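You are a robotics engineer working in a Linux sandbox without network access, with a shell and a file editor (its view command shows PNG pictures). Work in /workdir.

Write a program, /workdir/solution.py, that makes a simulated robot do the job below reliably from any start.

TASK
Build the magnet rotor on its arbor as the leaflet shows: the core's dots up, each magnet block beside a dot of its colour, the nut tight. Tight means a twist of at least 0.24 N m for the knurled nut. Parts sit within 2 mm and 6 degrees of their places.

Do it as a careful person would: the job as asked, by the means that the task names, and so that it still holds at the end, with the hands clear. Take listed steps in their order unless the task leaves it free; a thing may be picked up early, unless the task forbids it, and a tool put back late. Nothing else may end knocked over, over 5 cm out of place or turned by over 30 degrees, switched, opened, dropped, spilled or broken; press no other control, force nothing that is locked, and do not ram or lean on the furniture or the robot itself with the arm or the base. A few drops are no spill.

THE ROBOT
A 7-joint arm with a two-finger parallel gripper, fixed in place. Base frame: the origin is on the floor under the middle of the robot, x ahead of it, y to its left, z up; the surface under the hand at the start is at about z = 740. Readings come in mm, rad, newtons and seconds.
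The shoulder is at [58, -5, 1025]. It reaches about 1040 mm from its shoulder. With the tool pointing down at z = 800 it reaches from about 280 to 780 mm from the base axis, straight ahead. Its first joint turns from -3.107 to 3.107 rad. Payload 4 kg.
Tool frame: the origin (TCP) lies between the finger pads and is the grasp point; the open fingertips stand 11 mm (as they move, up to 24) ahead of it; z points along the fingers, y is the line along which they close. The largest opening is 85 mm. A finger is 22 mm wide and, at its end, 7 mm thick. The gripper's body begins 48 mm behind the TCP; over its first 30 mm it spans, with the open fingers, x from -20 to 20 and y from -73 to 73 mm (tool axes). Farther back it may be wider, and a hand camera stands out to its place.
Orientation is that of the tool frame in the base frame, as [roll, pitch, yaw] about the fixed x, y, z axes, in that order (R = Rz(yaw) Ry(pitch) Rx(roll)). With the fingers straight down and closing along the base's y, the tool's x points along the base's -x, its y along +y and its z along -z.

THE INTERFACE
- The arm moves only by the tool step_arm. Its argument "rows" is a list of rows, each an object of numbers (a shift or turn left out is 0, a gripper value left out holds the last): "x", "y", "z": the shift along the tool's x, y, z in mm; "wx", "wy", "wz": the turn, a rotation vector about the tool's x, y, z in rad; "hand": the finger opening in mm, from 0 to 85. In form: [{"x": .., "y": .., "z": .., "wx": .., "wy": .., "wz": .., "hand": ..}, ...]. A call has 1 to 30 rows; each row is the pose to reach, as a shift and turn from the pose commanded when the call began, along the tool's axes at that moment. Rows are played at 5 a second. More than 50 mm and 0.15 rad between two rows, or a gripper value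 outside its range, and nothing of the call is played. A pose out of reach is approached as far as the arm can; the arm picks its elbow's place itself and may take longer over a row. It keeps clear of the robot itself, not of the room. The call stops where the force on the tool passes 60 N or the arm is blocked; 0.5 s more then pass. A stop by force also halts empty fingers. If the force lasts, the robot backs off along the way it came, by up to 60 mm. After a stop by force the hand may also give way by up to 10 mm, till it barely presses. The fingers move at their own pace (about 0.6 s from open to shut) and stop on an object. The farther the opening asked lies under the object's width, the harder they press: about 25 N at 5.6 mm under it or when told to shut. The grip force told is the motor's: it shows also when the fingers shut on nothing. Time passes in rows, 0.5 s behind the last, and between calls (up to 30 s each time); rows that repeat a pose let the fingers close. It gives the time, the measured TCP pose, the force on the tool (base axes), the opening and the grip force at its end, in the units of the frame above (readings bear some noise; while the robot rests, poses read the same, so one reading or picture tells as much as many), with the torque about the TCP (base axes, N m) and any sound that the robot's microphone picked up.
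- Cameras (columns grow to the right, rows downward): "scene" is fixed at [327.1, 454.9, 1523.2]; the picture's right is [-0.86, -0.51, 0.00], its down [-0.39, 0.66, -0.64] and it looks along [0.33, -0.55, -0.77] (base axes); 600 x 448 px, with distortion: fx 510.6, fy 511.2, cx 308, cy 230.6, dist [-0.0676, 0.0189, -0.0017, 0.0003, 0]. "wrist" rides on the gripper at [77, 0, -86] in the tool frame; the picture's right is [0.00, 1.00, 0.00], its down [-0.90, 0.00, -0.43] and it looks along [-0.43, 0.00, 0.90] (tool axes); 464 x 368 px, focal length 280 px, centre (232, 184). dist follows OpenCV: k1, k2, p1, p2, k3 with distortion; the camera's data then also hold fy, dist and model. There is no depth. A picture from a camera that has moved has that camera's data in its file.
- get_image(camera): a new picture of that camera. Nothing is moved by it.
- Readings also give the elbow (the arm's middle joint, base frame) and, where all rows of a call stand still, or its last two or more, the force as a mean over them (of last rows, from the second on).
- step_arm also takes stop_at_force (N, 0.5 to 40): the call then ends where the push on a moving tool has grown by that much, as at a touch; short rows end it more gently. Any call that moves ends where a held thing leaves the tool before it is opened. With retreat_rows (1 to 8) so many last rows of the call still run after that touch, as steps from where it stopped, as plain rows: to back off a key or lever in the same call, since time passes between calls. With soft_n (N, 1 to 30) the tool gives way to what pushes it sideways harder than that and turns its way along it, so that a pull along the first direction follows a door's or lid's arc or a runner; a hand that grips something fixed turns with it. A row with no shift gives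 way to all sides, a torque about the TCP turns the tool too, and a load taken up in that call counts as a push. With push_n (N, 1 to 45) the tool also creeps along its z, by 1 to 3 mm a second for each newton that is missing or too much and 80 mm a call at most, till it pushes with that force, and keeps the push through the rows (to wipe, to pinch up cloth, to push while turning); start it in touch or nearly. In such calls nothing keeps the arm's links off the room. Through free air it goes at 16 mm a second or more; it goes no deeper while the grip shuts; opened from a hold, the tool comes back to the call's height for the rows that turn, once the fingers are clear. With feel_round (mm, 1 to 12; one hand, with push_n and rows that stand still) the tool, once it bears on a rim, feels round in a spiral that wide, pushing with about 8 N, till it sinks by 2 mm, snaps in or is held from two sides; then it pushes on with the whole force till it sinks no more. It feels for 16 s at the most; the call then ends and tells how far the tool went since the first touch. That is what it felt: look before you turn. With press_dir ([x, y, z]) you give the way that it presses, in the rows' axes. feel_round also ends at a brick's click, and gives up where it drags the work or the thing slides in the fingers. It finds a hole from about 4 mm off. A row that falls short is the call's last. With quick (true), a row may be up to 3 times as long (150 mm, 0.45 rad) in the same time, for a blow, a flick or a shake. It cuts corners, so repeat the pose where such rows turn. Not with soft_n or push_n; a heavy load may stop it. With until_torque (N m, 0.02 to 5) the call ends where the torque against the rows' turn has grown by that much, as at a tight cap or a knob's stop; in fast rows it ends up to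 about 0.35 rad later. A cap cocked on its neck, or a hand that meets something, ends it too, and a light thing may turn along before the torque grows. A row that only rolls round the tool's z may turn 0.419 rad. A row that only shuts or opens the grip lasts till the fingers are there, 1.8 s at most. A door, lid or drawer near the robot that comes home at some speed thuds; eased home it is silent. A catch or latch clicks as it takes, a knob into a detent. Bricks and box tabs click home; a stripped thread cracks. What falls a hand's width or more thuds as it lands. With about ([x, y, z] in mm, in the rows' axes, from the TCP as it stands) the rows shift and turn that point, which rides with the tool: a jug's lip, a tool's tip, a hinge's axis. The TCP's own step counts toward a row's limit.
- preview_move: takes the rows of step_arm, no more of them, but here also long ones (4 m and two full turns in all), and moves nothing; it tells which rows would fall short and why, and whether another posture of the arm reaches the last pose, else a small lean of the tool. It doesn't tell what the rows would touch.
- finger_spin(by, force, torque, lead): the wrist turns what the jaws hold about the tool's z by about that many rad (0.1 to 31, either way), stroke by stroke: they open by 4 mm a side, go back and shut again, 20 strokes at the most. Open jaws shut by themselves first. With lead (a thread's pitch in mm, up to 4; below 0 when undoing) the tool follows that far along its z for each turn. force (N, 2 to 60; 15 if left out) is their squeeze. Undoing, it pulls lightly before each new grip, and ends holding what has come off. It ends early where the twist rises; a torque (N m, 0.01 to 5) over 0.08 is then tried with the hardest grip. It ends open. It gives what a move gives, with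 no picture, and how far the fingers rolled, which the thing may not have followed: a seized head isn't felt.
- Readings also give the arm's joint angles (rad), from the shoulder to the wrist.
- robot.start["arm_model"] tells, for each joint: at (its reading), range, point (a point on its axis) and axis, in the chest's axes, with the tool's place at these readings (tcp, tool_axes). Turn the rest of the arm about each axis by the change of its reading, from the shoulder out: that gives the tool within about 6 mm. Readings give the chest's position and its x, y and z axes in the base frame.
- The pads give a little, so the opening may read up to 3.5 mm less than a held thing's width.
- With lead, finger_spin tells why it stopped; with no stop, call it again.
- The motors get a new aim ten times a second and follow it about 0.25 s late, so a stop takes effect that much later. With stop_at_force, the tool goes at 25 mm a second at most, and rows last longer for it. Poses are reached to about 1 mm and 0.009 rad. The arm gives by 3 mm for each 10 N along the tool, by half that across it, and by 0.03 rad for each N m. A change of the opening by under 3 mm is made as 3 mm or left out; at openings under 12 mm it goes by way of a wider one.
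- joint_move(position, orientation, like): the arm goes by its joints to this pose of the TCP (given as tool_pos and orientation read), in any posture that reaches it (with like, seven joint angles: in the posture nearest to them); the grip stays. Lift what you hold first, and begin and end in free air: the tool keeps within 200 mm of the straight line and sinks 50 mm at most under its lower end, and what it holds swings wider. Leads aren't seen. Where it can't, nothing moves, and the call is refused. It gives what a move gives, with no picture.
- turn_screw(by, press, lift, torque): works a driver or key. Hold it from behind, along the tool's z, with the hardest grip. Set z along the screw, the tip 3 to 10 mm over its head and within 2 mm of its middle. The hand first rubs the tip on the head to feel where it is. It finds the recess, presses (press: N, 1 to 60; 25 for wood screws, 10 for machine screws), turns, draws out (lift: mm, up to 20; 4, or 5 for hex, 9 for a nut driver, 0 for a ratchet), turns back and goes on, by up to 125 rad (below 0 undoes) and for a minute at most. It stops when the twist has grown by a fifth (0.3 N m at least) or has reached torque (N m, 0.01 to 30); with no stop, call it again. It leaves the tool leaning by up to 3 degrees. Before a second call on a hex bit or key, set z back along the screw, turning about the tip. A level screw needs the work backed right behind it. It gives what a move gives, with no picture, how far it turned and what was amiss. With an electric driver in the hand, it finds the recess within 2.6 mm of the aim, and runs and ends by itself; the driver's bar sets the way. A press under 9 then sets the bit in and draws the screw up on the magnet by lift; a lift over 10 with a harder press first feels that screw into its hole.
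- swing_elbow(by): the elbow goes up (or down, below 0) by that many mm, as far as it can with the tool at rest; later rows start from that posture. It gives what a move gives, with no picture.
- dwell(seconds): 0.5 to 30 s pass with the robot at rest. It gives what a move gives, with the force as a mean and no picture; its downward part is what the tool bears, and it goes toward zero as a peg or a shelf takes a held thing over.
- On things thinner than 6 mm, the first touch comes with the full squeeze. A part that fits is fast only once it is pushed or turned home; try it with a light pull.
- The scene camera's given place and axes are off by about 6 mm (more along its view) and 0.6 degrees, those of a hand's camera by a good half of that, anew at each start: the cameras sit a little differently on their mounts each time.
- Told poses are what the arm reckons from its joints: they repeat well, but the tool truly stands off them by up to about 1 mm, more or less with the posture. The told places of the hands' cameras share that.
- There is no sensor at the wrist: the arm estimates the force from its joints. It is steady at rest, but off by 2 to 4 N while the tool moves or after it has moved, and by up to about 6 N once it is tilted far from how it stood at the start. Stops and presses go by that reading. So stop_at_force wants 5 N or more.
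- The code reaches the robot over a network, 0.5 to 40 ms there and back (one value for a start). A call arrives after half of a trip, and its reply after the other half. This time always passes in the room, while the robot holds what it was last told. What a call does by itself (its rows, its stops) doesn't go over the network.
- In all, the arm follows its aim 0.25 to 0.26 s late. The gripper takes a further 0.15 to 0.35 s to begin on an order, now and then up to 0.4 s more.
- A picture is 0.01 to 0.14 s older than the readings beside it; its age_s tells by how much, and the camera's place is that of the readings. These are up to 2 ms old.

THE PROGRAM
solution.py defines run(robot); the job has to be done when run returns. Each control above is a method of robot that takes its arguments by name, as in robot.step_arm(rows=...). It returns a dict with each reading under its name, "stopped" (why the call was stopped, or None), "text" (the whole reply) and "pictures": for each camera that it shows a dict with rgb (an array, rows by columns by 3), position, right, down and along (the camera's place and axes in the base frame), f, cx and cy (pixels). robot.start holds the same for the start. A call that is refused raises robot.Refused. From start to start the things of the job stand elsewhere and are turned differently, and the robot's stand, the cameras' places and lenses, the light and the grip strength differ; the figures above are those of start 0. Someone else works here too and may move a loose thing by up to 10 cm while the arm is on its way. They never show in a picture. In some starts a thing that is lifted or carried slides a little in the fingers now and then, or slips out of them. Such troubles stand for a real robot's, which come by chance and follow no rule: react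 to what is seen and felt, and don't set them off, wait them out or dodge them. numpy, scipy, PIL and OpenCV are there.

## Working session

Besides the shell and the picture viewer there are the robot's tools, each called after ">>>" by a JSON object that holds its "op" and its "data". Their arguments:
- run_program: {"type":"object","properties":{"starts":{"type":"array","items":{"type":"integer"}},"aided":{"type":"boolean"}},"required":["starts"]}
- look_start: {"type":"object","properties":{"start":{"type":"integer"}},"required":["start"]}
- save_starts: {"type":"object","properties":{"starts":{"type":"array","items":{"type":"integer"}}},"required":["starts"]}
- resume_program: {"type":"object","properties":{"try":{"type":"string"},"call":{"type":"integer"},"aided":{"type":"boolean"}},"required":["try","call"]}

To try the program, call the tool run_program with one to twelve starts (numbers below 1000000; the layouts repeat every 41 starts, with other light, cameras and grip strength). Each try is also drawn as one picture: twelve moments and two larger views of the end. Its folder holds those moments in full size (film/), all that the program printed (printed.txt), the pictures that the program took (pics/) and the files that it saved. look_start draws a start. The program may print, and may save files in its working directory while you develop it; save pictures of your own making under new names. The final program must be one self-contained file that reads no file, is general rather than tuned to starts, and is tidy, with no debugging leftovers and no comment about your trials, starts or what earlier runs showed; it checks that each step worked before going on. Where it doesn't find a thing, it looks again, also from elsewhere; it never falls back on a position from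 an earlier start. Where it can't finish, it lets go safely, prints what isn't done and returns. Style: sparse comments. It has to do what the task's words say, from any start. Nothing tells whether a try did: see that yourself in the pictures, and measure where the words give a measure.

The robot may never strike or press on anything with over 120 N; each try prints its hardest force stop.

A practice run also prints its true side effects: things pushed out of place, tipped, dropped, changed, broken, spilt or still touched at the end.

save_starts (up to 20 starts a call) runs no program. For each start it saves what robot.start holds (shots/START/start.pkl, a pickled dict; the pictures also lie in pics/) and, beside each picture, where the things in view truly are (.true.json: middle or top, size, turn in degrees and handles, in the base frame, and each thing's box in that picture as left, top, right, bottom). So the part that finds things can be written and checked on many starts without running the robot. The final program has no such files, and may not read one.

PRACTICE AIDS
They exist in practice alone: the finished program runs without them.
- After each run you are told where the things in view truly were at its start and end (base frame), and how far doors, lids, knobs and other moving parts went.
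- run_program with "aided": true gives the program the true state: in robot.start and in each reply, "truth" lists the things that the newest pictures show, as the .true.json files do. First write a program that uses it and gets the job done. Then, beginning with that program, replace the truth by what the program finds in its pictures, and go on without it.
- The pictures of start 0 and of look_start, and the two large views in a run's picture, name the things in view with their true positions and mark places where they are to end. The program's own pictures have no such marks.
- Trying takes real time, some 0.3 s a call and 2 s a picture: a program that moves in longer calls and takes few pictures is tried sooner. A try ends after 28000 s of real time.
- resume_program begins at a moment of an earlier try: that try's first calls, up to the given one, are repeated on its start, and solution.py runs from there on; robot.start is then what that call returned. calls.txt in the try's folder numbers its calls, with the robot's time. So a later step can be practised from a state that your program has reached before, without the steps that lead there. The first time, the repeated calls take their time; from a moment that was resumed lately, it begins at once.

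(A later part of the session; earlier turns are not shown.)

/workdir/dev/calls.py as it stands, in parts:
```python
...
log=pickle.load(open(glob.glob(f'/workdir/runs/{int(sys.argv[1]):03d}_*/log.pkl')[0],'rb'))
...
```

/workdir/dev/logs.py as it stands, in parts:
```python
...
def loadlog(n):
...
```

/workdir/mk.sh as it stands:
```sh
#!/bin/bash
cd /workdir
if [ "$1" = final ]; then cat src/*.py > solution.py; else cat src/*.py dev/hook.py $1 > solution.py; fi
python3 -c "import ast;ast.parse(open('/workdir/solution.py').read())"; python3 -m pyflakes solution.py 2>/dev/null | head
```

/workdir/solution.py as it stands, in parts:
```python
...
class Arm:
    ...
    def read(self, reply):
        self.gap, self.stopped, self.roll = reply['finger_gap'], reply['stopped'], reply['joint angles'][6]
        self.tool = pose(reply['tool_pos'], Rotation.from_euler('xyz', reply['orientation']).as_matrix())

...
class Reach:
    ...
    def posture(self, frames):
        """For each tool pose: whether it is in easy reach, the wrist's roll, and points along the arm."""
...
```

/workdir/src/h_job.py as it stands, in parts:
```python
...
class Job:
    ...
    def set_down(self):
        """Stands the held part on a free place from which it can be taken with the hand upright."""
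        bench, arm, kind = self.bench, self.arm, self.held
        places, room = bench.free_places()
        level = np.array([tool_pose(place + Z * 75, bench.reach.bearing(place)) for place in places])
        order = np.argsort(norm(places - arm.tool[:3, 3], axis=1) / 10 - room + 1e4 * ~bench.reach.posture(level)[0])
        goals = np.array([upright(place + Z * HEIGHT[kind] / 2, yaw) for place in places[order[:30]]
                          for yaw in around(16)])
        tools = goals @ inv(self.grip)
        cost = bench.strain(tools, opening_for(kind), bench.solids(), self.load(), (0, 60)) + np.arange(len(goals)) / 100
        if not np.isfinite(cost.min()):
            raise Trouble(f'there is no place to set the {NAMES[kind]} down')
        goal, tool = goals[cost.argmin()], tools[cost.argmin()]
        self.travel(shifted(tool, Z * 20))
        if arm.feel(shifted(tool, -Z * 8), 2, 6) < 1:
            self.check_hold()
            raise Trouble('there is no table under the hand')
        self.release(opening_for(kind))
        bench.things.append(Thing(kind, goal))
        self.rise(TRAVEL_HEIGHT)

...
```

```bash
cd /workdir; cat dev/hook.py dev/logs.py dev/replay.py dev/calls.py dev/pics.py dev/lib.py; ls dev; ls runs/013_start25 runs/013_start25/pics | head -40
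```

```text
# ================= development hook (not part of the solution)
import pickle as _pk, time as _tm, traceback as _tb, builtins as _bi
np.set_printoptions(suppress=True, precision=2, linewidth=200)
class _Rec:
    def __init__(s, r):
        s.r, s.log, s.start, s.Refused, s.t, s.truth = r, [], r.start, r.Refused, 0, {}
        s.log.append(('start', {}, s.pack(r.start)))
    def pack(s, o):
        o = dict(o)
        if o.get('pictures'):
            o['pictures'] = {c: dict(p, rgb=None) for c, p in o['pictures'].items()}
        return o
    def __getattr__(s, n):
        def f(**k):
            try: o = getattr(s.r, n)(**k)
            except s.Refused as e:
                print('REFUSED', n, e); s.log.append((n, k, str(e))); raise
            s.log.append((n, k, s.pack(o))); s.t = o.get('t', s.t); s.last = o
            if o.get('stopped') and 'as much as was asked' not in o['stopped']: print(f'   #{len(s.log)-1} {n} STOP', o['stopped'][:160], o['tool_pos'], o['finger_gap'])
            snd = {a: b for a, b in o.items() if 'sound' in a or 'heard' in a}
            if snd: print(f'   #{len(s.log)-1} SOUND', snd)
            return o
        return f
def _fmt(v):
    if isinstance(v, np.ndarray) and v.shape == (4, 4): return f'<{v[:3,3].round(1)} y{np.degrees(yaw_of(v)):.1f} t{np.degrees(min(tilt_of(v), np.pi-tilt_of(v))):.1f}>'
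    if isinstance(v, np.ndarray): return str(v.round(1)) if v.size < 8 else f'[{len(v)}]'
    if isinstance(v, Thing): return f'{v.kind}{"" if v.sure else "?"}{_fmt(v.pose)}'
    if isinstance(v, (list, tuple)): return '(' + ' '.join(map(_fmt, v)) + ')' if len(v) < 14 else f'[{len(v)}]'
    if isinstance(v, float): return f'{v:.2f}'
    if isinstance(v, (View, Job, Arm, Bench)) or callable(v): return ''
    return str(v)
_R = [None]
def _trace(owner, name, enter=False, args=True):
    f = owner[name] if isinstance(owner, dict) else getattr(owner, name)
    def g(*a, **k):
        tag = lambda: f'#{len(_R[0].log)-1} {_R[0].t:.0f}s {name} ' + (' '.join(filter(None, map(_fmt, a))) if args else '')
        if enter: print('==', tag())
        try: r = f(*a, **k)
        except Trouble as e:
            if not getattr(e, 'told', 0): e.told = 1; print('!!', tag(), 'TROUBLE', e)
            raise
        if not enter: print('  ', tag(), '->', _fmt(r))
        return r
    if isinstance(owner, dict): owner[name] = g
    else: setattr(owner, name, g)
for _n in ('build', 'set_down', 'sweep', 'let_go', 'survey'): _trace(Job, _n, True)
for _n in ('plan_grasp', 'is_in', 'find_arbor'): _trace(Job, _n)
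for _n in ('measure', 'measure_grip', 'measure_core'): _trace(Job, _n, args=False)
_trace(Arm, 'feel', args=False)
for _n in ('key_direction', 'calibrate', 'measure_leaflet', 'measure_on_shaft'): _trace(globals(), _n, args=False)
_route = Bench.route
def _rt(self, start, end, roll, gap, load=()):
    fr = _route(self, start, end, roll, gap, load); p = np.array([f[:3, 3] for f in fr] or [end[:3, 3]])
    if p[:, 2].max() > max(start[2, 3], end[2, 3]) + 25: print('   route', _fmt(start), _fmt(end), 'top', p[:, 2].max().round(), 'len', norm(np.diff(p, axis=0), axis=1).sum().round())
    return fr
Bench.route = _rt
_note = Bench.note
def _nt(self, view, *a, **k):
    r = _note(self, view, *a, **k); print(f'   #{len(_R[0].log)-1} note', ' '.join(f'{t.kind}{t.pose[:3,3].round().astype(int)}' for t in r).replace('[ ', '[').replace('  ', ' '))
    return r
Bench.note = _nt
_run = run
def run(robot):
    _R[0] = r = _Rec(robot); t = _tm.process_time()
    try: _run(r)
    except Exception: print(_tb.format_exc())
    print('cpu', round(_tm.process_time() - t), 'calls', len(r.log), 'pics', sum(l[0] == 'get_image' for l in r.log))
    if type(robot).__name__ != 'Replay': _pk.dump(r.log, open('log.pkl', 'wb'))
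import glob,pickle,cv2,numpy as np
def loadlog(n):
    d=glob.glob(f'/workdir/runs/{int(n):03d}_*')[0]
    log=pickle.load(open(d+'/log.pkl','rb'))
    files={c:sorted(glob.glob(f'{d}/pics/*_{c}.png'),key=lambda f:int(f.split('/')[-1].split('_')[0])) for c in ('scene','wrist')}
    for _,_,o in log:
        if isinstance(o,dict):
            for c,p in (o.get('pictures') or {}).items():
                p['rgb']=cv2.imread(files[c].pop(0))[:,:,::-1].copy() if files[c] else np.zeros((368,464,3),np.uint8)
    return log
import sys,glob,pickle
exec(compile(''.join(open(f).read() for f in sorted(glob.glob('/workdir/src/*.py'))+['/workdir/dev/hook.py']),'/workdir/solution.py','exec'))
class End(BaseException): pass
from logs import loadlog
unpack=lambda o:o
class Replay:
    offline=1
    class Refused(Exception): pass
    def __init__(s,n,stop=1e9): s.log=loadlog(n); s.start=unpack(s.log[0][2]); s.i=0; s.stop=stop
    def __getattr__(s,n):
        def f(**k):
            s.i+=1
            if s.i>=len(s.log) or s.i>s.stop or s.log[s.i][0]!=n: raise End(f'{s.i} {n}')
            if isinstance(s.log[s.i][2],str): raise s.Refused(s.log[s.i][2])
            return unpack(s.log[s.i][2])
        return f
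if __name__=='__main__':
    try: run(Replay(sys.argv[1],int(sys.argv[2]) if len(sys.argv)>2 else 1e9))
    except End as e: print('END',e)
import sys
from logs import *
log=pickle.load(open(glob.glob(f'/workdir/runs/{int(sys.argv[1]):03d}_*/log.pkl')[0],'rb'))
for i in range(int(sys.argv[2]),min(int(sys.argv[3])+1,len(log))):
    n,k,o=log[i]
    if isinstance(o,str): print(i,n,'REFUSED',o[:150]); continue
    if n=='get_image':
        if len(sys.argv)>4: print(i,n,[(t['name'][:8],t['centre'],t['yaw'],t['tilt']) for t in o.get('truth') or [] if sys.argv[4] in t['name']])
        continue
    print(i,n,len(k.get('rows',[])),{a:b for a,b in k.items() if a!='rows' and n!='joint_move'} or '',o['t'],o['tool_pos'],np.round(o['orientation'],2),'gap',o['finger_gap'],o['grip_force'],'F',o['wrist_force'],'q',np.round(o['joint angles'],1),(o['stopped'] or '')[:50])
# usage: pics.py run scale cols idx...   (call numbers of get_image; 'a-b' ranges)
import sys,glob,pickle,cv2,numpy as np
from logs import loadlog
log=loadlog(sys.argv[1])
sc,cols=float(sys.argv[2]),int(sys.argv[3]); ims=[]
for a in sys.argv[4:]:
    lo,hi=(map(int,a.split('-')) if '-' in a else (int(a),int(a)))
    for i in range(lo,min(hi+1,len(log))):
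        o=log[i][2]
        if isinstance(o,dict) and o.get('pictures'):
            for c,p in o['pictures'].items():
                im=p['rgb'][:,:,::-1]; im=cv2.resize(np.ascontiguousarray(im),(int(464*sc),int(368*sc)),interpolation=cv2.INTER_AREA if sc<1 else cv2.INTER_CUBIC)
                cv2.putText(im,f'#{i}',(3,14),0,0.5,(0,255,255),1); ims.append(im)
h,w=ims[0].shape[:2]; W=np.zeros(((len(ims)+cols-1)//cols*h,cols*w,3),np.uint8)
for k,i in enumerate(ims): W[(k//cols)*h:(k//cols)*h+h,(k%cols)*w:(k%cols)*w+w]=i
cv2.imwrite('/workdir/pics/a.png',W)
import glob,pickle,json,sys,time
src=''.join(open(f).read() for f in sorted(glob.glob('/workdir/src/*.py')))
exec(compile(src,'sol','exec'))
np.set_printoptions(suppress=True,precision=2,linewidth=170)
def shot(s,cam='scene'):
    d=pickle.load(open(f'/workdir/shots/{s}/start.pkl','rb'))
    return View(d['pictures'][cam]),json.load(open(f'/workdir/shots/{s}/pics/000_{cam}.true.json'))['things'],d
def rec(eye,name):
    d=pickle.load(open(f'/workdir/runs/{name}.pkl','rb'))
    tool=pose(d['tool_pos'],Rotation.from_euler('xyz',d['orientation']).as_matrix())
    v=eye.view(d['pic'],tool,d['gap']); v.gap=d['gap']; v.truth=d.get('truth'); return v
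def draw(v,items,scale=2,crop=None,mask=True,label=''):
    im=v.rgb[:,:,::-1].clip(0,255).astype(np.uint8).copy()
    if mask: im[(v.open<0.5)&(cv2.dilate(v.open,np.ones((3,3),np.uint8))>0.5)]=(255,0,255)
    x0,y0,x1,y1=crop or (0,0,im.shape[1],im.shape[0])
    im=cv2.resize(im[y0:y1,x0:x1],None,fx=scale,fy=scale,interpolation=cv2.INTER_CUBIC)
    for frame,mk in items:
        e=mk(apply(inv(frame),v.pose[:3,3]))
        for u in v.project(apply(frame,e.points)):
            cv2.circle(im,tuple(np.round(((u-[x0,y0]+0.5)*scale-0.5)*16).astype(int).tolist()),14,(0,255,0),-1,cv2.LINE_AA,4)
    cv2.putText(im,label,(3,14),0,0.45,(0,255,255),1)
    return im
def tile(ims,cols,out='/workdir/pics/a.png'):
    h=max(i.shape[0] for i in ims);w=max(i.shape[1] for i in ims)
    W=np.zeros(((len(ims)+cols-1)//cols*h,cols*w,3),np.uint8)
    for k,i in enumerate(ims): W[(k//cols)*h:(k//cols)*h+i.shape[0],(k%cols)*w:(k%cols)*w+i.shape[1]]=i
    cv2.imwrite(out,W)
def pp(f): return f'{f[:3,3]} yaw {np.degrees(yaw_of(f)):.2f} tilt {np.degrees(tilt_of(f)):.2f}'
from logs import loadlog
base.py
cal4.npy
calls.py
ex1.py
ex2.py
ex3.py
ex4.py
ex5.py
ex6.py
ex7.py
fit1.py
fit2.py
geo.py
hook.py
layouts.pkl
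lib.py
logs.py
mont.py
mount0.npy
mount4.npy
ov2.py
ov3.py
ov4.py
pics.py
replay.py
t1.py
t2.py
t3.py
t4.py
t5.py
t6.py
t7.py
t8.py
t_scene.py
runs/013_start25:
calls.txt
film
film.png
log.pkl
pics
printed.txt
solution.py

runs/013_start25/pics:
000_scene.json
000_scene.png
000_wrist.json
000_wrist.png
005_wrist.json
005_wrist.png
008_wrist.json
008_wrist.png
010_wrist.json
010_wrist.png
012_wrist.json
012_wrist.png
015_wrist.json
015_wrist.png
016_scene.json
016_scene.png
018_wrist.json
018_wrist.png
021_wrist.json
021_wrist.png
024_wrist.json
024_wrist.png
031_wrist.json
031_wrist.png
040_wrist.json
040_wrist.png
042_wrist.json
042_wrist.png
046_wrist.json
046_wrist.png
```

```bash
cd /workdir; cut -c1-220 runs/013_start25/printed.txt | head -250
```

```text
== #0 0s survey 
   #4 10s find_arbor  -> <[ 150.9 -591.   739.8] y-0.0 t0.0>
   #12 20s calibrate  -> (<[ 75.2  -3.4 -84.9] y89.9 t25.7> <[ 149.9 -590.   739.4] y0.1 t0.0> (0.94 0.97 0.98 0.92))
   #12 20s key_direction  -> 1.57
   #12 20s measure_leaflet  -> <[ 133.5 -796.8  739.4] y84.5 t0.0>
   #12 note core[204 -692 754] red[282 -555 758] red[327 -555 758] red[372 -555 758] red[417 -555 758] blue[282 -605 758] blue[327 -605 758]
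   #12 note ring[ -7 -589 743] core[204 -692 754] red[283 -554 758] red[327 -555 758] red[372 -555 758] blue[282 -605 758]
   #12 note ring[ -7 -589 744] ring[-55 -450 743] nut[-21 -702 746] red[282 -555 758] blue[282 -605 758]
   #12 note ring[ -7 -589 743] ring[-54 -451 743] core[204 -692 755] nut[-21 -702 746] red[281 -552 758]
   #15 note red[417 -555 758] red[372 -555 758] red[328 -555 758] red[283 -555 758] blue[417 -605 758] blue[373 -605 758] blue[328 -605 758] blue[283 -605 758]
== #15 26s build ring 44.00
   #15 26s plan_grasp ring<[  -7.2 -589.   743.4] y-122.3 t0.1> [1] -> (<[  -7.2 -589.   761.3] y7.7 t0.0> True)
   #17 31s measure  -> <[  -6.8 -589.   744.6] y-121.2 t0.1>
   #19 34s feel  -> -0.40
   #20 34s measure  -> <[  -6.7 -589.2  744.5] y-121.5 t0.1>
   route <[  -6.9 -589.2  778.5] y7.8 t0.0> <[ 150.2 -589.7  873.3] y-140.7 t0.1> top 914.0 len 320.0
   #25 46s measure_grip  -> <[ 0.4 -0.1 18.1] y129.7 t0.4>
   #28 53s feel  -> 4.86
   #32 58s measure_on_shaft  -> <[ 149.8 -590.4  784.5] y90.1 t0.4>
   #32 58s is_in ring 44.00 -> True
== #32 58s build core 63.00
   #32 58s plan_grasp core<[ 203.7 -692.5  754.5] y-145.8 t0.1> [1] -> (<[ 203.7 -692.5  770.7] y-55.8 t0.0> True)
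   #34 61s measure  -> <[ 203.8 -692.4  754.6] y-145.8 t0.0>
   #36 64s feel  -> -0.63
   #37 64s measure  -> <[ 203.9 -692.4  754.5] y-145.8 t0.1>
   route <[ 204.  -692.5  786.6] y-55.8 t0.0> <[ 149.7 -589.9  882.2] y-179.8 t0.1> top 922.0 len 278.0
   #42 75s measure_grip  -> <[-0.2  0.  18.2] y90.1 t0.1>
   #44 81s feel  -> 4.17
   #48 87s measure_on_shaft  -> <[ 150.  -590.1  802.9] y90.2 t0.1>
   #48 87s is_in core 63.00 -> True
== #48 87s build red 63.00
   #48 87s plan_grasp red<[ 282.7 -555.1  758.4] y90.1 t0.0> [8] -> (<[ 282.7 -555.1  788.1] y-89.9 t0.0> True)
   #50 90s measure  -> <[ 282.2 -555.1  758.4] y90.1 t0.1>
   #52 92s feel  -> -0.23
   #53 92s measure  -> <[ 282.4 -554.7  758.4] y90.1 t0.1>
   #57 98s measure_grip  -> <[-0.4 -0.1 29.8] y179.8 t0.9>
   #57 98s measure_core  -> <[ 150.2 -590.4  802.9] y90.1 t0.0>
   #59 103s feel  -> 15.50
   #60 step_arm STOP stopped in row 3: it sank and bears again, or is held from two sides; the commanded pose is now the measured one [158.5, -611.4, 842.2] 13.9
   #64 110s measure_core  -> <[ 150.1 -590.   802.9] y90.0 t0.0>
   #64 110s is_in red 63.00 -> True
== #64 110s build red 63.00
   #64 110s plan_grasp red<[ 327.5 -555.2  758.4] y90.1 t0.0> [6] -> (<[ 327.5 -555.2  788.1] y-89.9 t0.0> True)
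   #66 113s measure  -> <[ 327.5 -555.   758.4] y90.1 t0.0>
   #68 116s feel  -> -0.03
   #69 116s measure  -> <[ 327.4 -554.7  758.4] y90.1 t0.0>
   #73 122s measure_grip  -> <[-0.1  0.1 30. ] y179.9 t0.4>
   #73 122s measure_core  -> <[ 149.9 -590.8  802.9] y90.3 t0.0>
   #75 126s feel  -> 15.00
   #76 step_arm STOP stopped in row 3: it sank and bears again, or is held from two sides; the commanded pose is now the measured one [140.8, -569.1, 842.1] 13.9
   #80 139s measure_core  -> <[ 149.8 -589.9  802.9] y89.9 t0.0>
   #80 139s is_in red 63.00 -> True
== #80 139s build red 63.00
   #80 139s plan_grasp red<[ 372.5 -555.1  758.4] y90.1 t0.0> [4] -> (<[ 372.5 -555.1  788.1] y-89.9 t0.0> True)
   #82 142s measure  -> <[ 372.5 -554.7  758.4] y90.1 t0.0>
   #84 145s feel  -> -0.42
   #85 145s measure  -> <[ 372.5 -554.7  758.4] y90.1 t0.0>
   #89 151s measure_grip  -> <[ 1.1  0.1 29.7] y-179.8 t1.0>
   #89 151s measure_core  -> <[ 149.7 -590.   802.9] y90.0 t0.0>
   #91 156s feel  -> -0.16
   #95 160s measure_core  -> <[ 150.4 -589.7  802.8] y90.0 t0.0>
   #95 160s is_in red 63.00 -> True
== #95 160s build red 63.00
   #95 160s plan_grasp red<[ 417.2 -555.1  758.5] y90.1 t0.0> [2] -> (<[ 417.2 -555.1  788.2] y-89.9 t0.0> True)
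   #97 163s measure  -> <[ 417.5 -554.8  758.4] y90.1 t0.0>
   #99 166s feel  -> 0.06
   #100 166s measure  -> <[ 417.5 -554.8  758.4] y90.1 t0.0>
   #103 step_arm STOP stopped in row 9: the held thing left the tool; the commanded pose is now the measured one [289.7, -570.6, 851.9] 0.0
== #103 171s let_go 
   #107 176s measure_core  -> <[ 150.5 -590.5  802.8] y90.1 t0.0>
   #107 176s is_in red 63.00 -> False
   #109 note blue[282 -605 758] blue[327 -605 758] blue[372 -605 758] blue[417 -605 758]
   #112 note blue[283 -605 758] blue[327 -605 758] blue[372 -605 758] blue[417 -605 758]
== #112 180s sweep red
   #114 note red[329 -522 754] blue[417 -605 758] blue[372 -605 758] blue[327 -605 758] blue[282 -605 758]
   #114 183s plan_grasp red<[ 329.3 -521.9  754.5] y123.0 t0.0> [2] -> (<[ 329.3 -521.9  784.2] y-57.0 t0.0> True)
   #116 185s measure  -> None
   #118 note blue[372 -605 758] blue[328 -605 758] blue[282 -605 758]
   #121 note blue[372 -605 758] blue[328 -605 758] blue[283 -605 758]
== #121 189s sweep red
   #123 note red[330 -524 754] blue[417 -605 758] blue[372 -605 758] blue[327 -605 758] blue[282 -605 758]
   #123 191s plan_grasp red<[ 329.6 -523.7  754.5] y67.1 t0.0> [2] -> (<[ 329.6 -523.7  784.2] y-112.9 t0.0> True)
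   #125 194s measure  -> None
   #127 note blue[283 -604 758] blue[327 -605 758] blue[373 -605 758] blue[417 -605 758]
   #130 note blue[283 -605 758] blue[327 -605 758] blue[373 -605 758] blue[418 -605 758]
== #130 198s sweep red
   #132 note blue[418 -605 758] blue[373 -605 758] blue[328 -605 758] blue[283 -605 758]
   #134 note ring[-54 -451 744]
   #136 note ring[-54 -452 744]
   #138 note ring[-54 -451 743] nut[-21 -702 746] blue[282 -605 758]
   #140 note nut[-21 -702 745] blue[417 -605 758] blue[372 -605 758] blue[327 -605 758] blue[282 -605 758]
   #142 note blue[417 -605 758] blue[373 -605 758] blue[328 -605 758] blue[282 -605 758]
   #144 note 
   #146 note 
   #148 note 
   #150 note ring[-54 -451 744]
   #152 note ring[-54 -451 743] nut[-21 -702 745]
   #154 note nut[-21 -702 745]
   #156 note 
   #158 note blue[417 -605 758] blue[372 -605 758] blue[327 -605 758] blue[282 -605 758]
== #158 235s let_go 
   #160 238s measure_core  -> <[ 150.1 -589.8  802.8] y90.1 t0.0>
   #160 238s is_in red 63.00 -> False
   #163 note red[332 -528 754] blue[372 -605 758] blue[328 -605 758] blue[282 -605 758]
   #163 241s plan_grasp red<[ 332.3 -527.6  754.4] y69.6 t0.0> [2] -> (<[ 332.3 -527.6  784.1] y-110.4 t0.0> True)
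   #165 244s measure  -> None
   #167 note blue[283 -605 758] blue[327 -605 758] blue[373 -605 758] blue[418 -605 758]
   #170 note red[329 -530 754] blue[282 -605 758] blue[327 -604 758] blue[373 -605 758] blue[417 -605 758]
   #170 248s plan_grasp red<[ 329.  -530.2  754.4] y133.5 t0.0> [2] -> (<[ 329.  -530.2  784.1] y-46.5 t0.0> True)
   #172 251s measure  -> None
   #174 note blue[373 -605 758] blue[328 -605 758] blue[282 -605 758]
   #177 note blue[372 -605 758] blue[328 -605 758] blue[283 -605 758]
== #177 255s sweep red
   #179 note blue[418 -605 758] blue[373 -605 758] blue[328 -605 758] blue[283 -605 758]
   #181 note ring[-55 -451 744]
   #183 note ring[-54 -451 744]
   #185 note ring[-54 -451 744] nut[-21 -702 745] blue[282 -605 758]
   #187 note nut[-21 -702 745] blue[417 -605 758] blue[372 -605 758] blue[327 -605 758] blue[282 -605 758]
   #189 note blue[417 -605 758] blue[372 -605 758] blue[327 -605 758] blue[282 -605 758]
   #191 note 
   #193 note 
   #195 note 
   #197 note ring[-54 -451 744]
   #199 note ring[-54 -451 743] nut[-21 -702 745]
   #201 note nut[-21 -702 745]
   #203 note 
   #205 note blue[417 -605 758] blue[372 -605 758] blue[328 -605 758] blue[282 -605 758]
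== #205 291s let_go 
   #207 294s measure_core  -> <[ 150.2 -589.9  802.8] y90.1 t0.0>
   #207 294s is_in red 63.00 -> False
   #210 note blue[372 -605 758] blue[327 -605 758] blue[282 -605 758]
== #210 297s sweep red
   #212 note blue[417 -605 758] blue[372 -605 758] blue[327 -605 758] blue[282 -605 758]
   #214 note ring[-55 -451 744]
   #216 note ring[-54 -451 744]
   #218 note ring[-54 -451 743] nut[-21 -702 745] blue[281 -605 758]
   #220 note nut[-21 -702 745] blue[417 -605 758] blue[372 -605 758] blue[327 -605 758] blue[282 -605 758]
   #222 note blue[418 -606 758] blue[373 -606 758] blue[328 -606 758] blue[282 -606 758]
   #224 note 
   #226 note 
   #228 note 
   #230 note ring[-54 -451 744]
   #232 note ring[-54 -451 743] nut[-21 -702 745]
   #234 note nut[-21 -702 745]
   #236 note 
   #238 note blue[417 -605 758] blue[372 -605 758] blue[328 -605 758] blue[283 -605 758]
== #238 333s let_go 
   #240 336s measure_core  -> <[ 150.  -589.8  802.8] y90.1 t0.0>
   #240 336s is_in red 63.00 -> False
   #243 note blue[372 -605 758] blue[327 -605 758] blue[282 -605 758]
== #243 339s sweep red
   #245 note red[330 -524 754] blue[418 -605 758] blue[372 -605 758] blue[327 -605 758] blue[282 -605 758]
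   #245 341s plan_grasp red<[ 330.2 -524.4  754.5] y129.0 t0.0> [2] -> (<[ 330.2 -524.4  784.2] y-51.0 t0.0> True)
   #247 344s measure  -> None
   #249 note blue[372 -605 758] blue[328 -605 758] blue[283 -605 758]
   #252 note blue[372 -605 758] blue[328 -605 758] blue[283 -605 758]
== #252 348s sweep red
   #254 note blue[417 -605 758] blue[372 -605 758] blue[327 -605 758] blue[282 -605 758]
   #256 note ring[-55 -451 744]
   #258 note ring[-54 -451 744]
   #260 note ring[-54 -451 743] nut[-21 -702 745] blue[282 -605 758]
   #262 note nut[-21 -702 745] blue[417 -605 758] blue[372 -605 758] blue[327 -605 758] blue[282 -605 758]
   #264 note blue[418 -605 758] blue[373 -605 758] blue[328 -605 758] blue[283 -605 758]
   #266 note 
   #268 note 
   #270 note 
   #272 note ring[-55 -451 744]
   #274 note ring[-54 -451 743] nut[-21 -702 745]
   #276 note nut[-21 -702 745]
   #278 note 
   #280 note blue[417 -605 758] blue[372 -605 758] blue[327 -605 758] blue[282 -605 758]
== #280 383s let_go 
   #282 386s measure_core  -> <[ 150.  -589.9  802.8] y90.1 t0.0>
   #282 386s is_in red 63.00 -> False
!! #282 386s build red 63.00 TROUBLE no red block was found
Stopped: no red block was found. Not done: red block, blue block, blue block, blue block, blue block, end ring, nut.
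cpu 41 calls 283 pics 122
```

```bash
cd /workdir; cut -c1-200 runs/013_start1/printed.txt | grep -v "measure  ->" | head -230
```

```text
== #0 0s survey 
   #4 13s find_arbor  -> <[660.7 249.6 739.8] y0.3 t0.0>
   #12 23s calibrate  -> (<[ 76.2  -1.4 -94.2] y90.2 t25.6> <[660.  250.1 740.1] y0.1 t0.1> (0.96 0.96 0.97 0.98))
   #12 23s key_direction  -> 0.00
   #12 23s measure_leaflet  -> <[448.5 188.5 740.1] y2.0 t0.0>
   #12 note ring[805 296 744] core[535 367 755] red[695 118 759] blue[645 73 759] blue[645 118 759]
   #12 note ring[805 296 744] core[535 367 755] nut[656 498 746] red[695 73 759] red[695 118 759] blue[645 73 759] blue[645 118 759]
   #12 note ring[805 296 744] ring[817 89 744] core[535 367 754] red[695 118 759] red[695 73 759] red[699 22 759] blue[645 118 759] blue[645 74 759] blue[645 29 759] blue[645 -17 759]
   #12 note ring[805 296 744] core[535 366 755] red[695 118 759] red[695 73 759] red[695 29 759] red[695 -17 759] blue[645 118 759] blue[645 73 759] blue[645 28 759] blue[645 -17 759]
   #15 note red[695 117 759] red[695 73 759] red[695 28 759] red[695 -17 759] blue[645 117 759] blue[645 73 759] blue[645 28 759] blue[644 -18 759]
== #15 30s build ring 44.00
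   #15 30s plan_grasp ring<[804.9 296.1 744.4] y-1.7 t0.1> [1] -> (<[802.9 293.9 765.1] y48.3 t27.5> False)
   route <[670.4  50.5 879.4] y22.6 t0.1> <[802.9 293.9 819.1] y48.3 t27.5> top 1106.0 len 776.0
   #20 41s feel  -> -0.16
== #23 45s set_down 
   route <[803.5 294.2 781.1] y48.3 t27.5> <[638.2 387.7 785.8] y50.8 t27.5> top 1129.0 len 867.0
   #27 58s feel  -> 8.42
   #29 61s plan_grasp ring<[640.  390.1 744.1] y0.0 t0.0> [1] -> (<[642.8 390.1 763.8] y0.0 t11.5> False)
   #33 67s feel  -> 0.24
== #36 70s set_down 
   route <[642.9 390.7 779.5] y0.0 t11.4> <[642.3 391.1 783.7] y23.8 t11.6> top 820.0 len 64.0
   #38 76s feel  -> 8.13
   #40 79s plan_grasp ring<[640.  390.1 744.1] y22.5 t0.0> [1] -> (<[642.6 391.2 763.8] y22.5 t11.5> False)
   #44 83s feel  -> -0.54
== #47 86s set_down 
   #49 90s feel  -> 8.29
   #51 93s plan_grasp ring<[640.  390.1 744.1] y22.5 t0.0> [1] -> (<[642.6 391.2 763.8] y22.5 t11.5> False)
   #55 97s feel  -> 0.49
== #58 100s set_down 
   #60 104s feel  -> 8.11
== #62 108s let_go 
   #65 111s measure_on_shaft  -> None
   #65 111s is_in ring 44.00 -> False
   #65 111s plan_grasp ring<[640.  390.1 744.1] y22.5 t0.0> [1] -> (<[642.6 391.2 763.8] y22.5 t11.5> False)
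   #69 116s feel  -> -0.23
== #72 120s set_down 
   #74 124s feel  -> 8.14
   #76 127s plan_grasp ring<[640.  390.1 744.1] y22.5 t0.0> [1] -> (<[642.6 391.2 763.8] y22.5 t11.5> False)
   #80 130s feel  -> -0.14
== #83 134s set_down 
   #85 138s feel  -> 8.29
   #87 141s plan_grasp ring<[640.  390.1 744.1] y22.5 t0.0> [1] -> (<[642.6 391.2 763.8] y22.5 t11.5> False)
   #91 144s feel  -> -0.46
== #94 148s set_down 
   #96 152s feel  -> 8.22
   #98 155s plan_grasp ring<[640.  390.1 744.1] y22.5 t0.0> [1] -> (<[642.6 391.2 763.8] y22.5 t11.5> False)
   #102 159s feel  -> 0.19
== #105 162s set_down 
   #107 166s feel  -> 8.31
== #109 169s let_go 
   #112 173s measure_on_shaft  -> None
   #112 173s is_in ring 44.00 -> False
   #112 173s plan_grasp ring<[640.  390.1 744.1] y22.5 t0.0> [1] -> (<[642.6 391.2 763.8] y22.5 t11.5> False)
   #116 178s feel  -> -0.29
== #119 182s set_down 
   #121 186s feel  -> 8.28
   #123 188s plan_grasp ring<[640.  390.1 744.1] y22.5 t0.0> [1] -> (<[642.6 391.2 763.8] y22.5 t11.5> False)
   #127 192s feel  -> -0.10
== #130 196s set_down 
   route <[641.9 391.3 780. ] y22.5 t11.3> <[622.2 411.  783.5] y22.9 t11.2> top 820.0 len 91.0
   #132 201s feel  -> 8.01
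   #134 204s plan_grasp ring<[620.  410.1 744.1] y22.5 t0.0> [1] -> (<[620.  410.1 762. ] y22.5 t0.0> True)
   #138 208s feel  -> 0.03
   route <[619.9 409.8 778. ] y22.3 t0.0> <[660.1 250.1 874. ] y-1.1 t0.2> top 915.0 len 329.0
   #143 216s measure_grip  -> <[ 0.2 -0.1 17.6] y-1.1 t0.3>
   #146 222s feel  -> 4.32
   #150 228s measure_on_shaft  -> <[660.2 250.2 784.8] y0.1 t0.1>
   #150 228s is_in ring 44.00 -> True
== #150 228s build core 63.00
   #150 228s plan_grasp core<[534.9 366.1 754.5] y138.8 t0.1> [1] -> (<[534.9 366.1 770.7] y98.8 t0.0> True)
   #154 235s feel  -> -0.22
   route <[534.9 366.6 786.8] y98.7 t0.0> <[660.  250.1 883. ] y-40.0 t0.1> top 923.0 len 334.0
   #160 246s measure_grip  -> <[ 0.1 -0.  15.7] y-40.1 t0.1>
   #162 252s feel  -> 3.44
   #166 256s measure_on_shaft  -> <[659.9 250.3 802.9] y-0.1 t0.2>
   #166 256s is_in core 63.00 -> True
== #166 256s build red 63.00
   #166 256s plan_grasp red<[695.  117.1 759.1] y179.9 t0.0> [8] -> (<[695.  117.1 788.8] y-0.1 t0.0> True)
   route <[650.7 257.7 903.2] y-40.1 t0.0> <[695.  117.1 819.1] y-0.1 t0.0> top 960.0 len 331.0
   #170 263s feel  -> -0.12
   #175 269s measure_grip  -> <[ 0.7  0.  29.6] y-179.8 t0.9>
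   #175 269s measure_core  -> <[659.9 250.3 802.9] y-0.0 t0.0>
   #177 274s feel  -> -0.66
   #181 278s measure_core  -> <[659.5 250.  802.9] y0.0 t0.0>
   #181 278s is_in red 63.00 -> True
== #181 278s build red 63.00
   #181 278s plan_grasp red<[695.1  72.6 759.1] y179.9 t0.0> [6] -> (<[691.2  72.6 790.3] y-0.1 t9.2> True)
   #185 282s feel  -> -0.65
   #190 288s measure_grip  -> <[-1.1  0.  30.8] y179.9 t8.8>
   #190 288s measure_core  -> <[659.4 249.9 802.9] y0.1 t0.0>
   #192 293s feel  -> 0.28
   #196 297s measure_core  -> <[659.4 250.1 802.8] y0.1 t0.0>
   #196 297s is_in red 63.00 -> True
== #196 297s build red 63.00
   #196 297s plan_grasp red<[695.1  28.  759.1] y179.9 t0.0> [4] -> (<[697.   28.  789.6] y-0.1 t4.6> True)
   #200 303s feel  -> -0.32
   #206 312s measure_grip  -> <[-0.3  0.  30.5] y-180.0 t4.6>
   #206 312s measure_core  -> <[659.8 249.9 802.8] y-0.0 t0.0>
   #208 317s feel  -> 0.21
   #212 321s measure_core  -> <[659.4 250.  802.8] y0.2 t0.0>
   #212 321s is_in red 63.00 -> True
== #212 321s build red 63.00
   #212 321s plan_grasp red<[695.2 -16.9 759.1] y179.9 t0.0> [2] -> (<[699.  -16.9 790.3] y-0.1 t9.2> True)
   route <[664.5 239.  904.1] y83.8 t0.0> <[699.  -16.9 820.3] y-0.1 t9.2> top 1039.0 len 596.0
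   #217 331s feel  -> -0.05
   #223 340s measure_grip  -> <[ 0.3 -0.2 31.6] y179.8 t9.1>
   #223 340s measure_core  -> <[659.8 249.9 802.8] y0.1 t0.0>
   #225 344s feel  -> -0.31
   #229 349s measure_core  -> <[659.6 249.9 802.8] y0.5 t0.0>
   #229 349s is_in red 63.00 -> True
== #229 349s build blue 63.00
   #229 349s plan_grasp blue<[645.  117.4 759.1] y179.9 t0.0> [8] -> (<[645.  117.4 788.8] y-0.1 t0.0> True)
   #233 355s feel  -> 0.19
   #238 361s measure_grip  -> <[ 0.5 -0.  29.9] y180.0 t1.5>
   #238 361s measure_core  -> <[659.5 250.1 802.8] y0.4 t0.0>
   #240 366s feel  -> 0.30
   #244 370s measure_core  -> <[659.4 250.3 802.8] y0.4 t0.0>
   #244 370s is_in blue 63.00 -> True
== #244 370s build blue 63.00
   #244 370s plan_grasp blue<[645.3  72.5 759.1] y179.9 t0.0> [6] -> (<[644.3  72.5 789.3] y-0.1 t2.3> True)
   #248 374s feel  -> 0.08
   #253 381s measure_grip  -> <[ 0.2  0.1 30.4] y-179.8 t1.5>
   #253 381s measure_core  -> <[659.5 249.9 802.8] y0.3 t0.0>
   #255 386s feel  -> 0.09
   #259 389s measure_core  -> <[659.4 250.  802.8] y0.6 t0.0>
   #259 389s is_in blue 63.00 -> True
== #259 389s build blue 63.00
   #259 389s plan_grasp blue<[645.3  27.9 759.1] y179.9 t0.0> [4] -> (<[641.5  27.9 790.3] y-0.1 t9.2> True)
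   #263 395s feel  -> -0.15
   #268 402s measure_grip  -> <[-0.7  0.  31.4] y180.0 t8.7>
   #268 402s measure_core  -> <[659.6 250.2 802.8] y0.8 t0.0>
   #270 407s feel  -> -0.20
   #274 410s measure_core  -> <[659.4 249.9 802.8] y0.7 t0.0>
   #274 410s is_in blue 63.00 -> True
== #274 410s build blue 63.00
   #274 410s plan_grasp blue<[644.4 -17.6 759.1] y179.9 t0.0> [2] -> (<[639.6 -17.6 790.5] y-0.1 t11.5> True)
   #278 416s feel  -> -0.34
   #283 423s measure_grip  -> <[-1.7  0.  31.6] y-179.8 t11.2>
   #283 423s measure_core  -> <[659.6 250.1 802.8] y0.7 t0.0>
   #285 428s feel  -> -0.08
   #289 432s measure_core  -> <[659.4 250.1 802.8] y0.5 t0.0>
   #289 432s is_in blue 63.00 -> True
== #289 432s build ring 82.00
   #289 432s plan_grasp ring<[816.6  88.8 744.1] y-116.5 t0.1> [1] -> (<[818.5  89.7 764. ] y23.5 t13.8> False)
   route <[655.6 239.2 900.7] y68.4 t0.0> <[818.5  89.7 819.1] y23.5 t13.8> top 1111.0 len 709.0
   #294 442s feel  -> -0.09
== #297 446s set_down 
   route <[818.9  89.5 780.1] y23.4 t13.8> <[542.2  90.2 784.3] y3.3 t13.8> top 822.0 len 342.0
   #299 453s feel  -> 8.15
   #301 455s plan_grasp ring<[540.   90.1 744.1] y-135.0 t0.0> [1] -> (<[540.   90.1 762. ] y-45.0 t0.0> True)
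   #305 461s feel  -> 0.11
   route <[540.2  89.7 777.9] y-45.0 t0.1> <[660.  250.  873.8] y91.6 t0.1> top 915.0 len 365.0
   #311 472s measure_grip  -> <[-0.1 -0.1 18.2] y92.3 t0.1>
   #313 476s feel  -> 3.56
   #317 480s measure_on_shaft  -> <[660.2 250.4 822.7] y0.1 t0.2>
   #317 480s is_in ring 82.00 -> True
== #317 480s build nut 92.00
   #317 480s plan_grasp nut<[656.5 498.3 746.1] y0.0 t0.0> [12] -> (<[655.9 498.  767.7] y30.0 t18.3> False)
   #321 486s feel  -> -0.60
== #324 489s set_down 
   route <[656.3 498.9 783.6] y30.0 t18.3> <[519.3 369.6 786.9] y30.1 t18.3> top 823.0 len 250.0
   #326 495s feel  -> 8.22
   #328 498s plan_grasp nut<[520.  370.1 746.1] y0.0 t0.0> [12] -> (<[520.  370.1 765.4] y30.0 t0.0> True)
   #332 502s feel  -> -0.06
   #337 509s measure_grip  -> <[ 0.6 -0.1 19.5] y29.9 t0.7>
   #339 513s feel  -> 7.65
   #342 finger_spin STOP the twist at the wrist rose to the torque asked for [659.8, 250.1, 854.4] 48.0
   #345 695s measure_on_shaft  -> <[660.1 250.3 831.5] y0.1 t0.0>
   #345 695s is_in nut 92.00 -> True
The rotor is built and its nut is tight.
cpu 14 calls 346 pics 81
```

```bash
cd /workdir; cut -c1-200 runs/013_start0/printed.txt | grep -E "STOP|SOUND|!!|feel|route|cpu|set_down|let_go" | head -120
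```

```text
   #19 36s feel  -> -0.06
   route <[548.9 -49.8 778.4] y35.9 t0.1> <[689.3 -50.9 874. ] y-0.0 t0.3> top 915.0 len 304.0
   #27 51s feel  -> 4.22
   #35 61s feel  -> 0.20
   route <[ 626.7 -219.5  786.8] y8.5 t0.0> <[689.3 -50.6 881.9] y-39.8 t0.2> top 922.0 len 342.0
   #42 76s feel  -> 4.14
   #50 86s feel  -> -0.43
   #57 97s feel  -> -0.86
   #65 107s feel  -> -0.41
   #72 117s feel  -> -0.06
   #80 127s feel  -> 0.17
   #87 138s feel  -> -0.55
   #95 148s feel  -> -0.32
   #102 159s feel  -> 0.36
   #110 168s feel  -> 0.61
   #117 179s feel  -> 0.94
   #125 187s feel  -> -0.21
   #132 198s feel  -> -0.02
   #140 208s feel  -> -0.31
   #147 219s feel  -> 0.18
   #155 229s feel  -> -0.01
   #162 240s feel  -> 0.27
   #170 249s feel  -> 0.37
== #173 252s set_down 
   route <[810.   94.5 779.8] y34.3 t9.2> <[ 731.1 -192.3  783.1] y-43.4 t9.5> top 819.0 len 360.0
   #175 260s feel  -> 9.10
   #181 268s feel  -> -0.62
   route <[ 729.9 -190.9  778.2] y-22.5 t0.1> <[689.5 -50.8 873.4] y-4.8 t0.2> top 914.0 len 310.0
   #188 279s feel  -> 4.11
   #196 289s feel  -> -0.27
== #199 293s set_down 
   route <[ 762.5 -282.5  782.4] y-20.0 t9.2> <[ 731.7 -191.6  785.8] y-20.1 t9.3> top 820.0 len 155.0
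   #201 299s feel  -> 8.76
   #207 306s feel  -> -0.80
   #214 316s feel  -> 6.96
   #218 finger_spin STOP the twist at the wrist rose to the torque asked for [689.4, -50.2, 853.8] 48.5
cpu 10 calls 222 pics 59
```

```bash
cd /workdir; ls -l --time-style=full-iso runs/012_start4/solution.py runs/013_*/solution.py runs/013_*/printed.txt; python3 - <<'E'
import re
p='/workdir/src/h_job.py'; s=open(p).read()
s=s.replace("""        order = np.argsort(norm(places - arm.tool[:3, 3], axis=1) / 10 - room + 1e4 * ~bench.reach.posture(level)[0])
""","""        order = np.argsort(norm(places - arm.tool[:3, 3], axis=1) / 10 - room)
        order = order[bench.reach.posture(level)[0][order]]
""")
open(p,'w').write(s)
for f in ('logs.py','calls.py'):
    p='/workdir/dev/'+f; s=open(p).read()
    if f=='logs.py':
        s=s.replace("def loadlog(n):\n    d=glob.glob(f'/workdir/runs/{int(n):03d}_*')[0]","def rundir(n):\n    a,_,b=str(n).partition(':')\n    return glob.glob(f'/workdir/runs/{int(a):03d}_start{b or \"*\"}')[0]\ndef loadlog(n):\n    d=rundir(n)")
    else:
        s=s.replace("glob.glob(f'/workdir/runs/{int(sys.argv[1]):03d}_*/log.pkl')[0]","rundir(sys.argv[1])+'/log.pkl'")
    open(p,'w').write(s)
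E
./mk.sh; cd dev; python3 calls.py 13:25 100 108 red; python3 pics.py 13:25 1 3 100 107 109 114 116 118
```

```text
-rw-r--r-- 1 agent agent 71569 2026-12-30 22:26:31.323777476 +0000 runs/012_start4/solution.py
-rw-r--r-- 1 agent agent  8399 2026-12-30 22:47:05.855235652 +0000 runs/013_start0/printed.txt
-rw-r--r-- 1 agent agent 72556 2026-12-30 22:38:45.321079751 +0000 runs/013_start0/solution.py
-rw-r--r-- 1 agent agent 12313 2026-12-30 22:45:57.431232766 +0000 runs/013_start1/printed.txt
-rw-r--r-- 1 agent agent 72556 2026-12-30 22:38:45.447878362 +0000 runs/013_start1/solution.py
-rw-r--r-- 1 agent agent 10400 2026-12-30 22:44:10.967228276 +0000 runs/013_start25/printed.txt
-rw-r--r-- 1 agent agent 72556 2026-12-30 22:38:45.492106994 +0000 runs/013_start25/solution.py
100 get_image []
101 step_arm 1  167.2 [417.4, -554.6, 788.3] [-3.14  0.   -1.57] gap 13.9 40.6 F [0.3, -1.4, -0.3] q [-1.   1.1  0.   0.9 -0.   1.2 -0.6] 
102 step_arm 5  168.7 [417.5, -555.4, 804.6] [-3.14  0.   -1.57] gap 13.9 40.9 F [0.0, -1.1, -0.2] q [-1.   1.1  0.   0.9 -0.   1.2 -0.6] 
103 step_arm 17  171.1 [289.7, -570.6, 851.9] [-3.14  0.   -2.15] gap 0.0 32.7 F [-0.3, -1.2, 0.7] q [-1.1  0.9  0.2  1.1 -0.1  1.2 -0.9] stopped in row 9: the held thing left the tool; th
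104 step_arm 1  172.2 [289.8, -570.8, 852.2] [-3.14  0.   -2.15] gap 20.1 0.0 F [-0.4, -0.9, 0.5] q [-1.1  0.9  0.2  1.1 -0.1  1.2 -0.9] 
105 step_arm 4  173.5 [290.2, -570.7, 875.6] [-3.14  0.   -2.15] gap 20.1 0.0 F [0.4, -0.9, -0.1] q [-1.1  0.9  0.2  1.1 -0.1  1.2 -0.9] 
106 step_arm 6  175.5 [156.5, -580.2, 902.4] [-3.14  0.   -2.15] gap 20.1 0.1 F [-0.9, 0.3, 1.1] q [-1.3  0.8  0.2  1.2 -0.1  1.2 -0.6] 
107 get_image []
108 step_arm 6  177.3 [289.7, -570.2, 888.7] [ 3.14 -0.   -2.15] gap 85.2 0.1 F [-0.8, 0.1, 0.0] q [-1.1  0.9  0.2  1.  -0.1  1.2 -0.9] 
```

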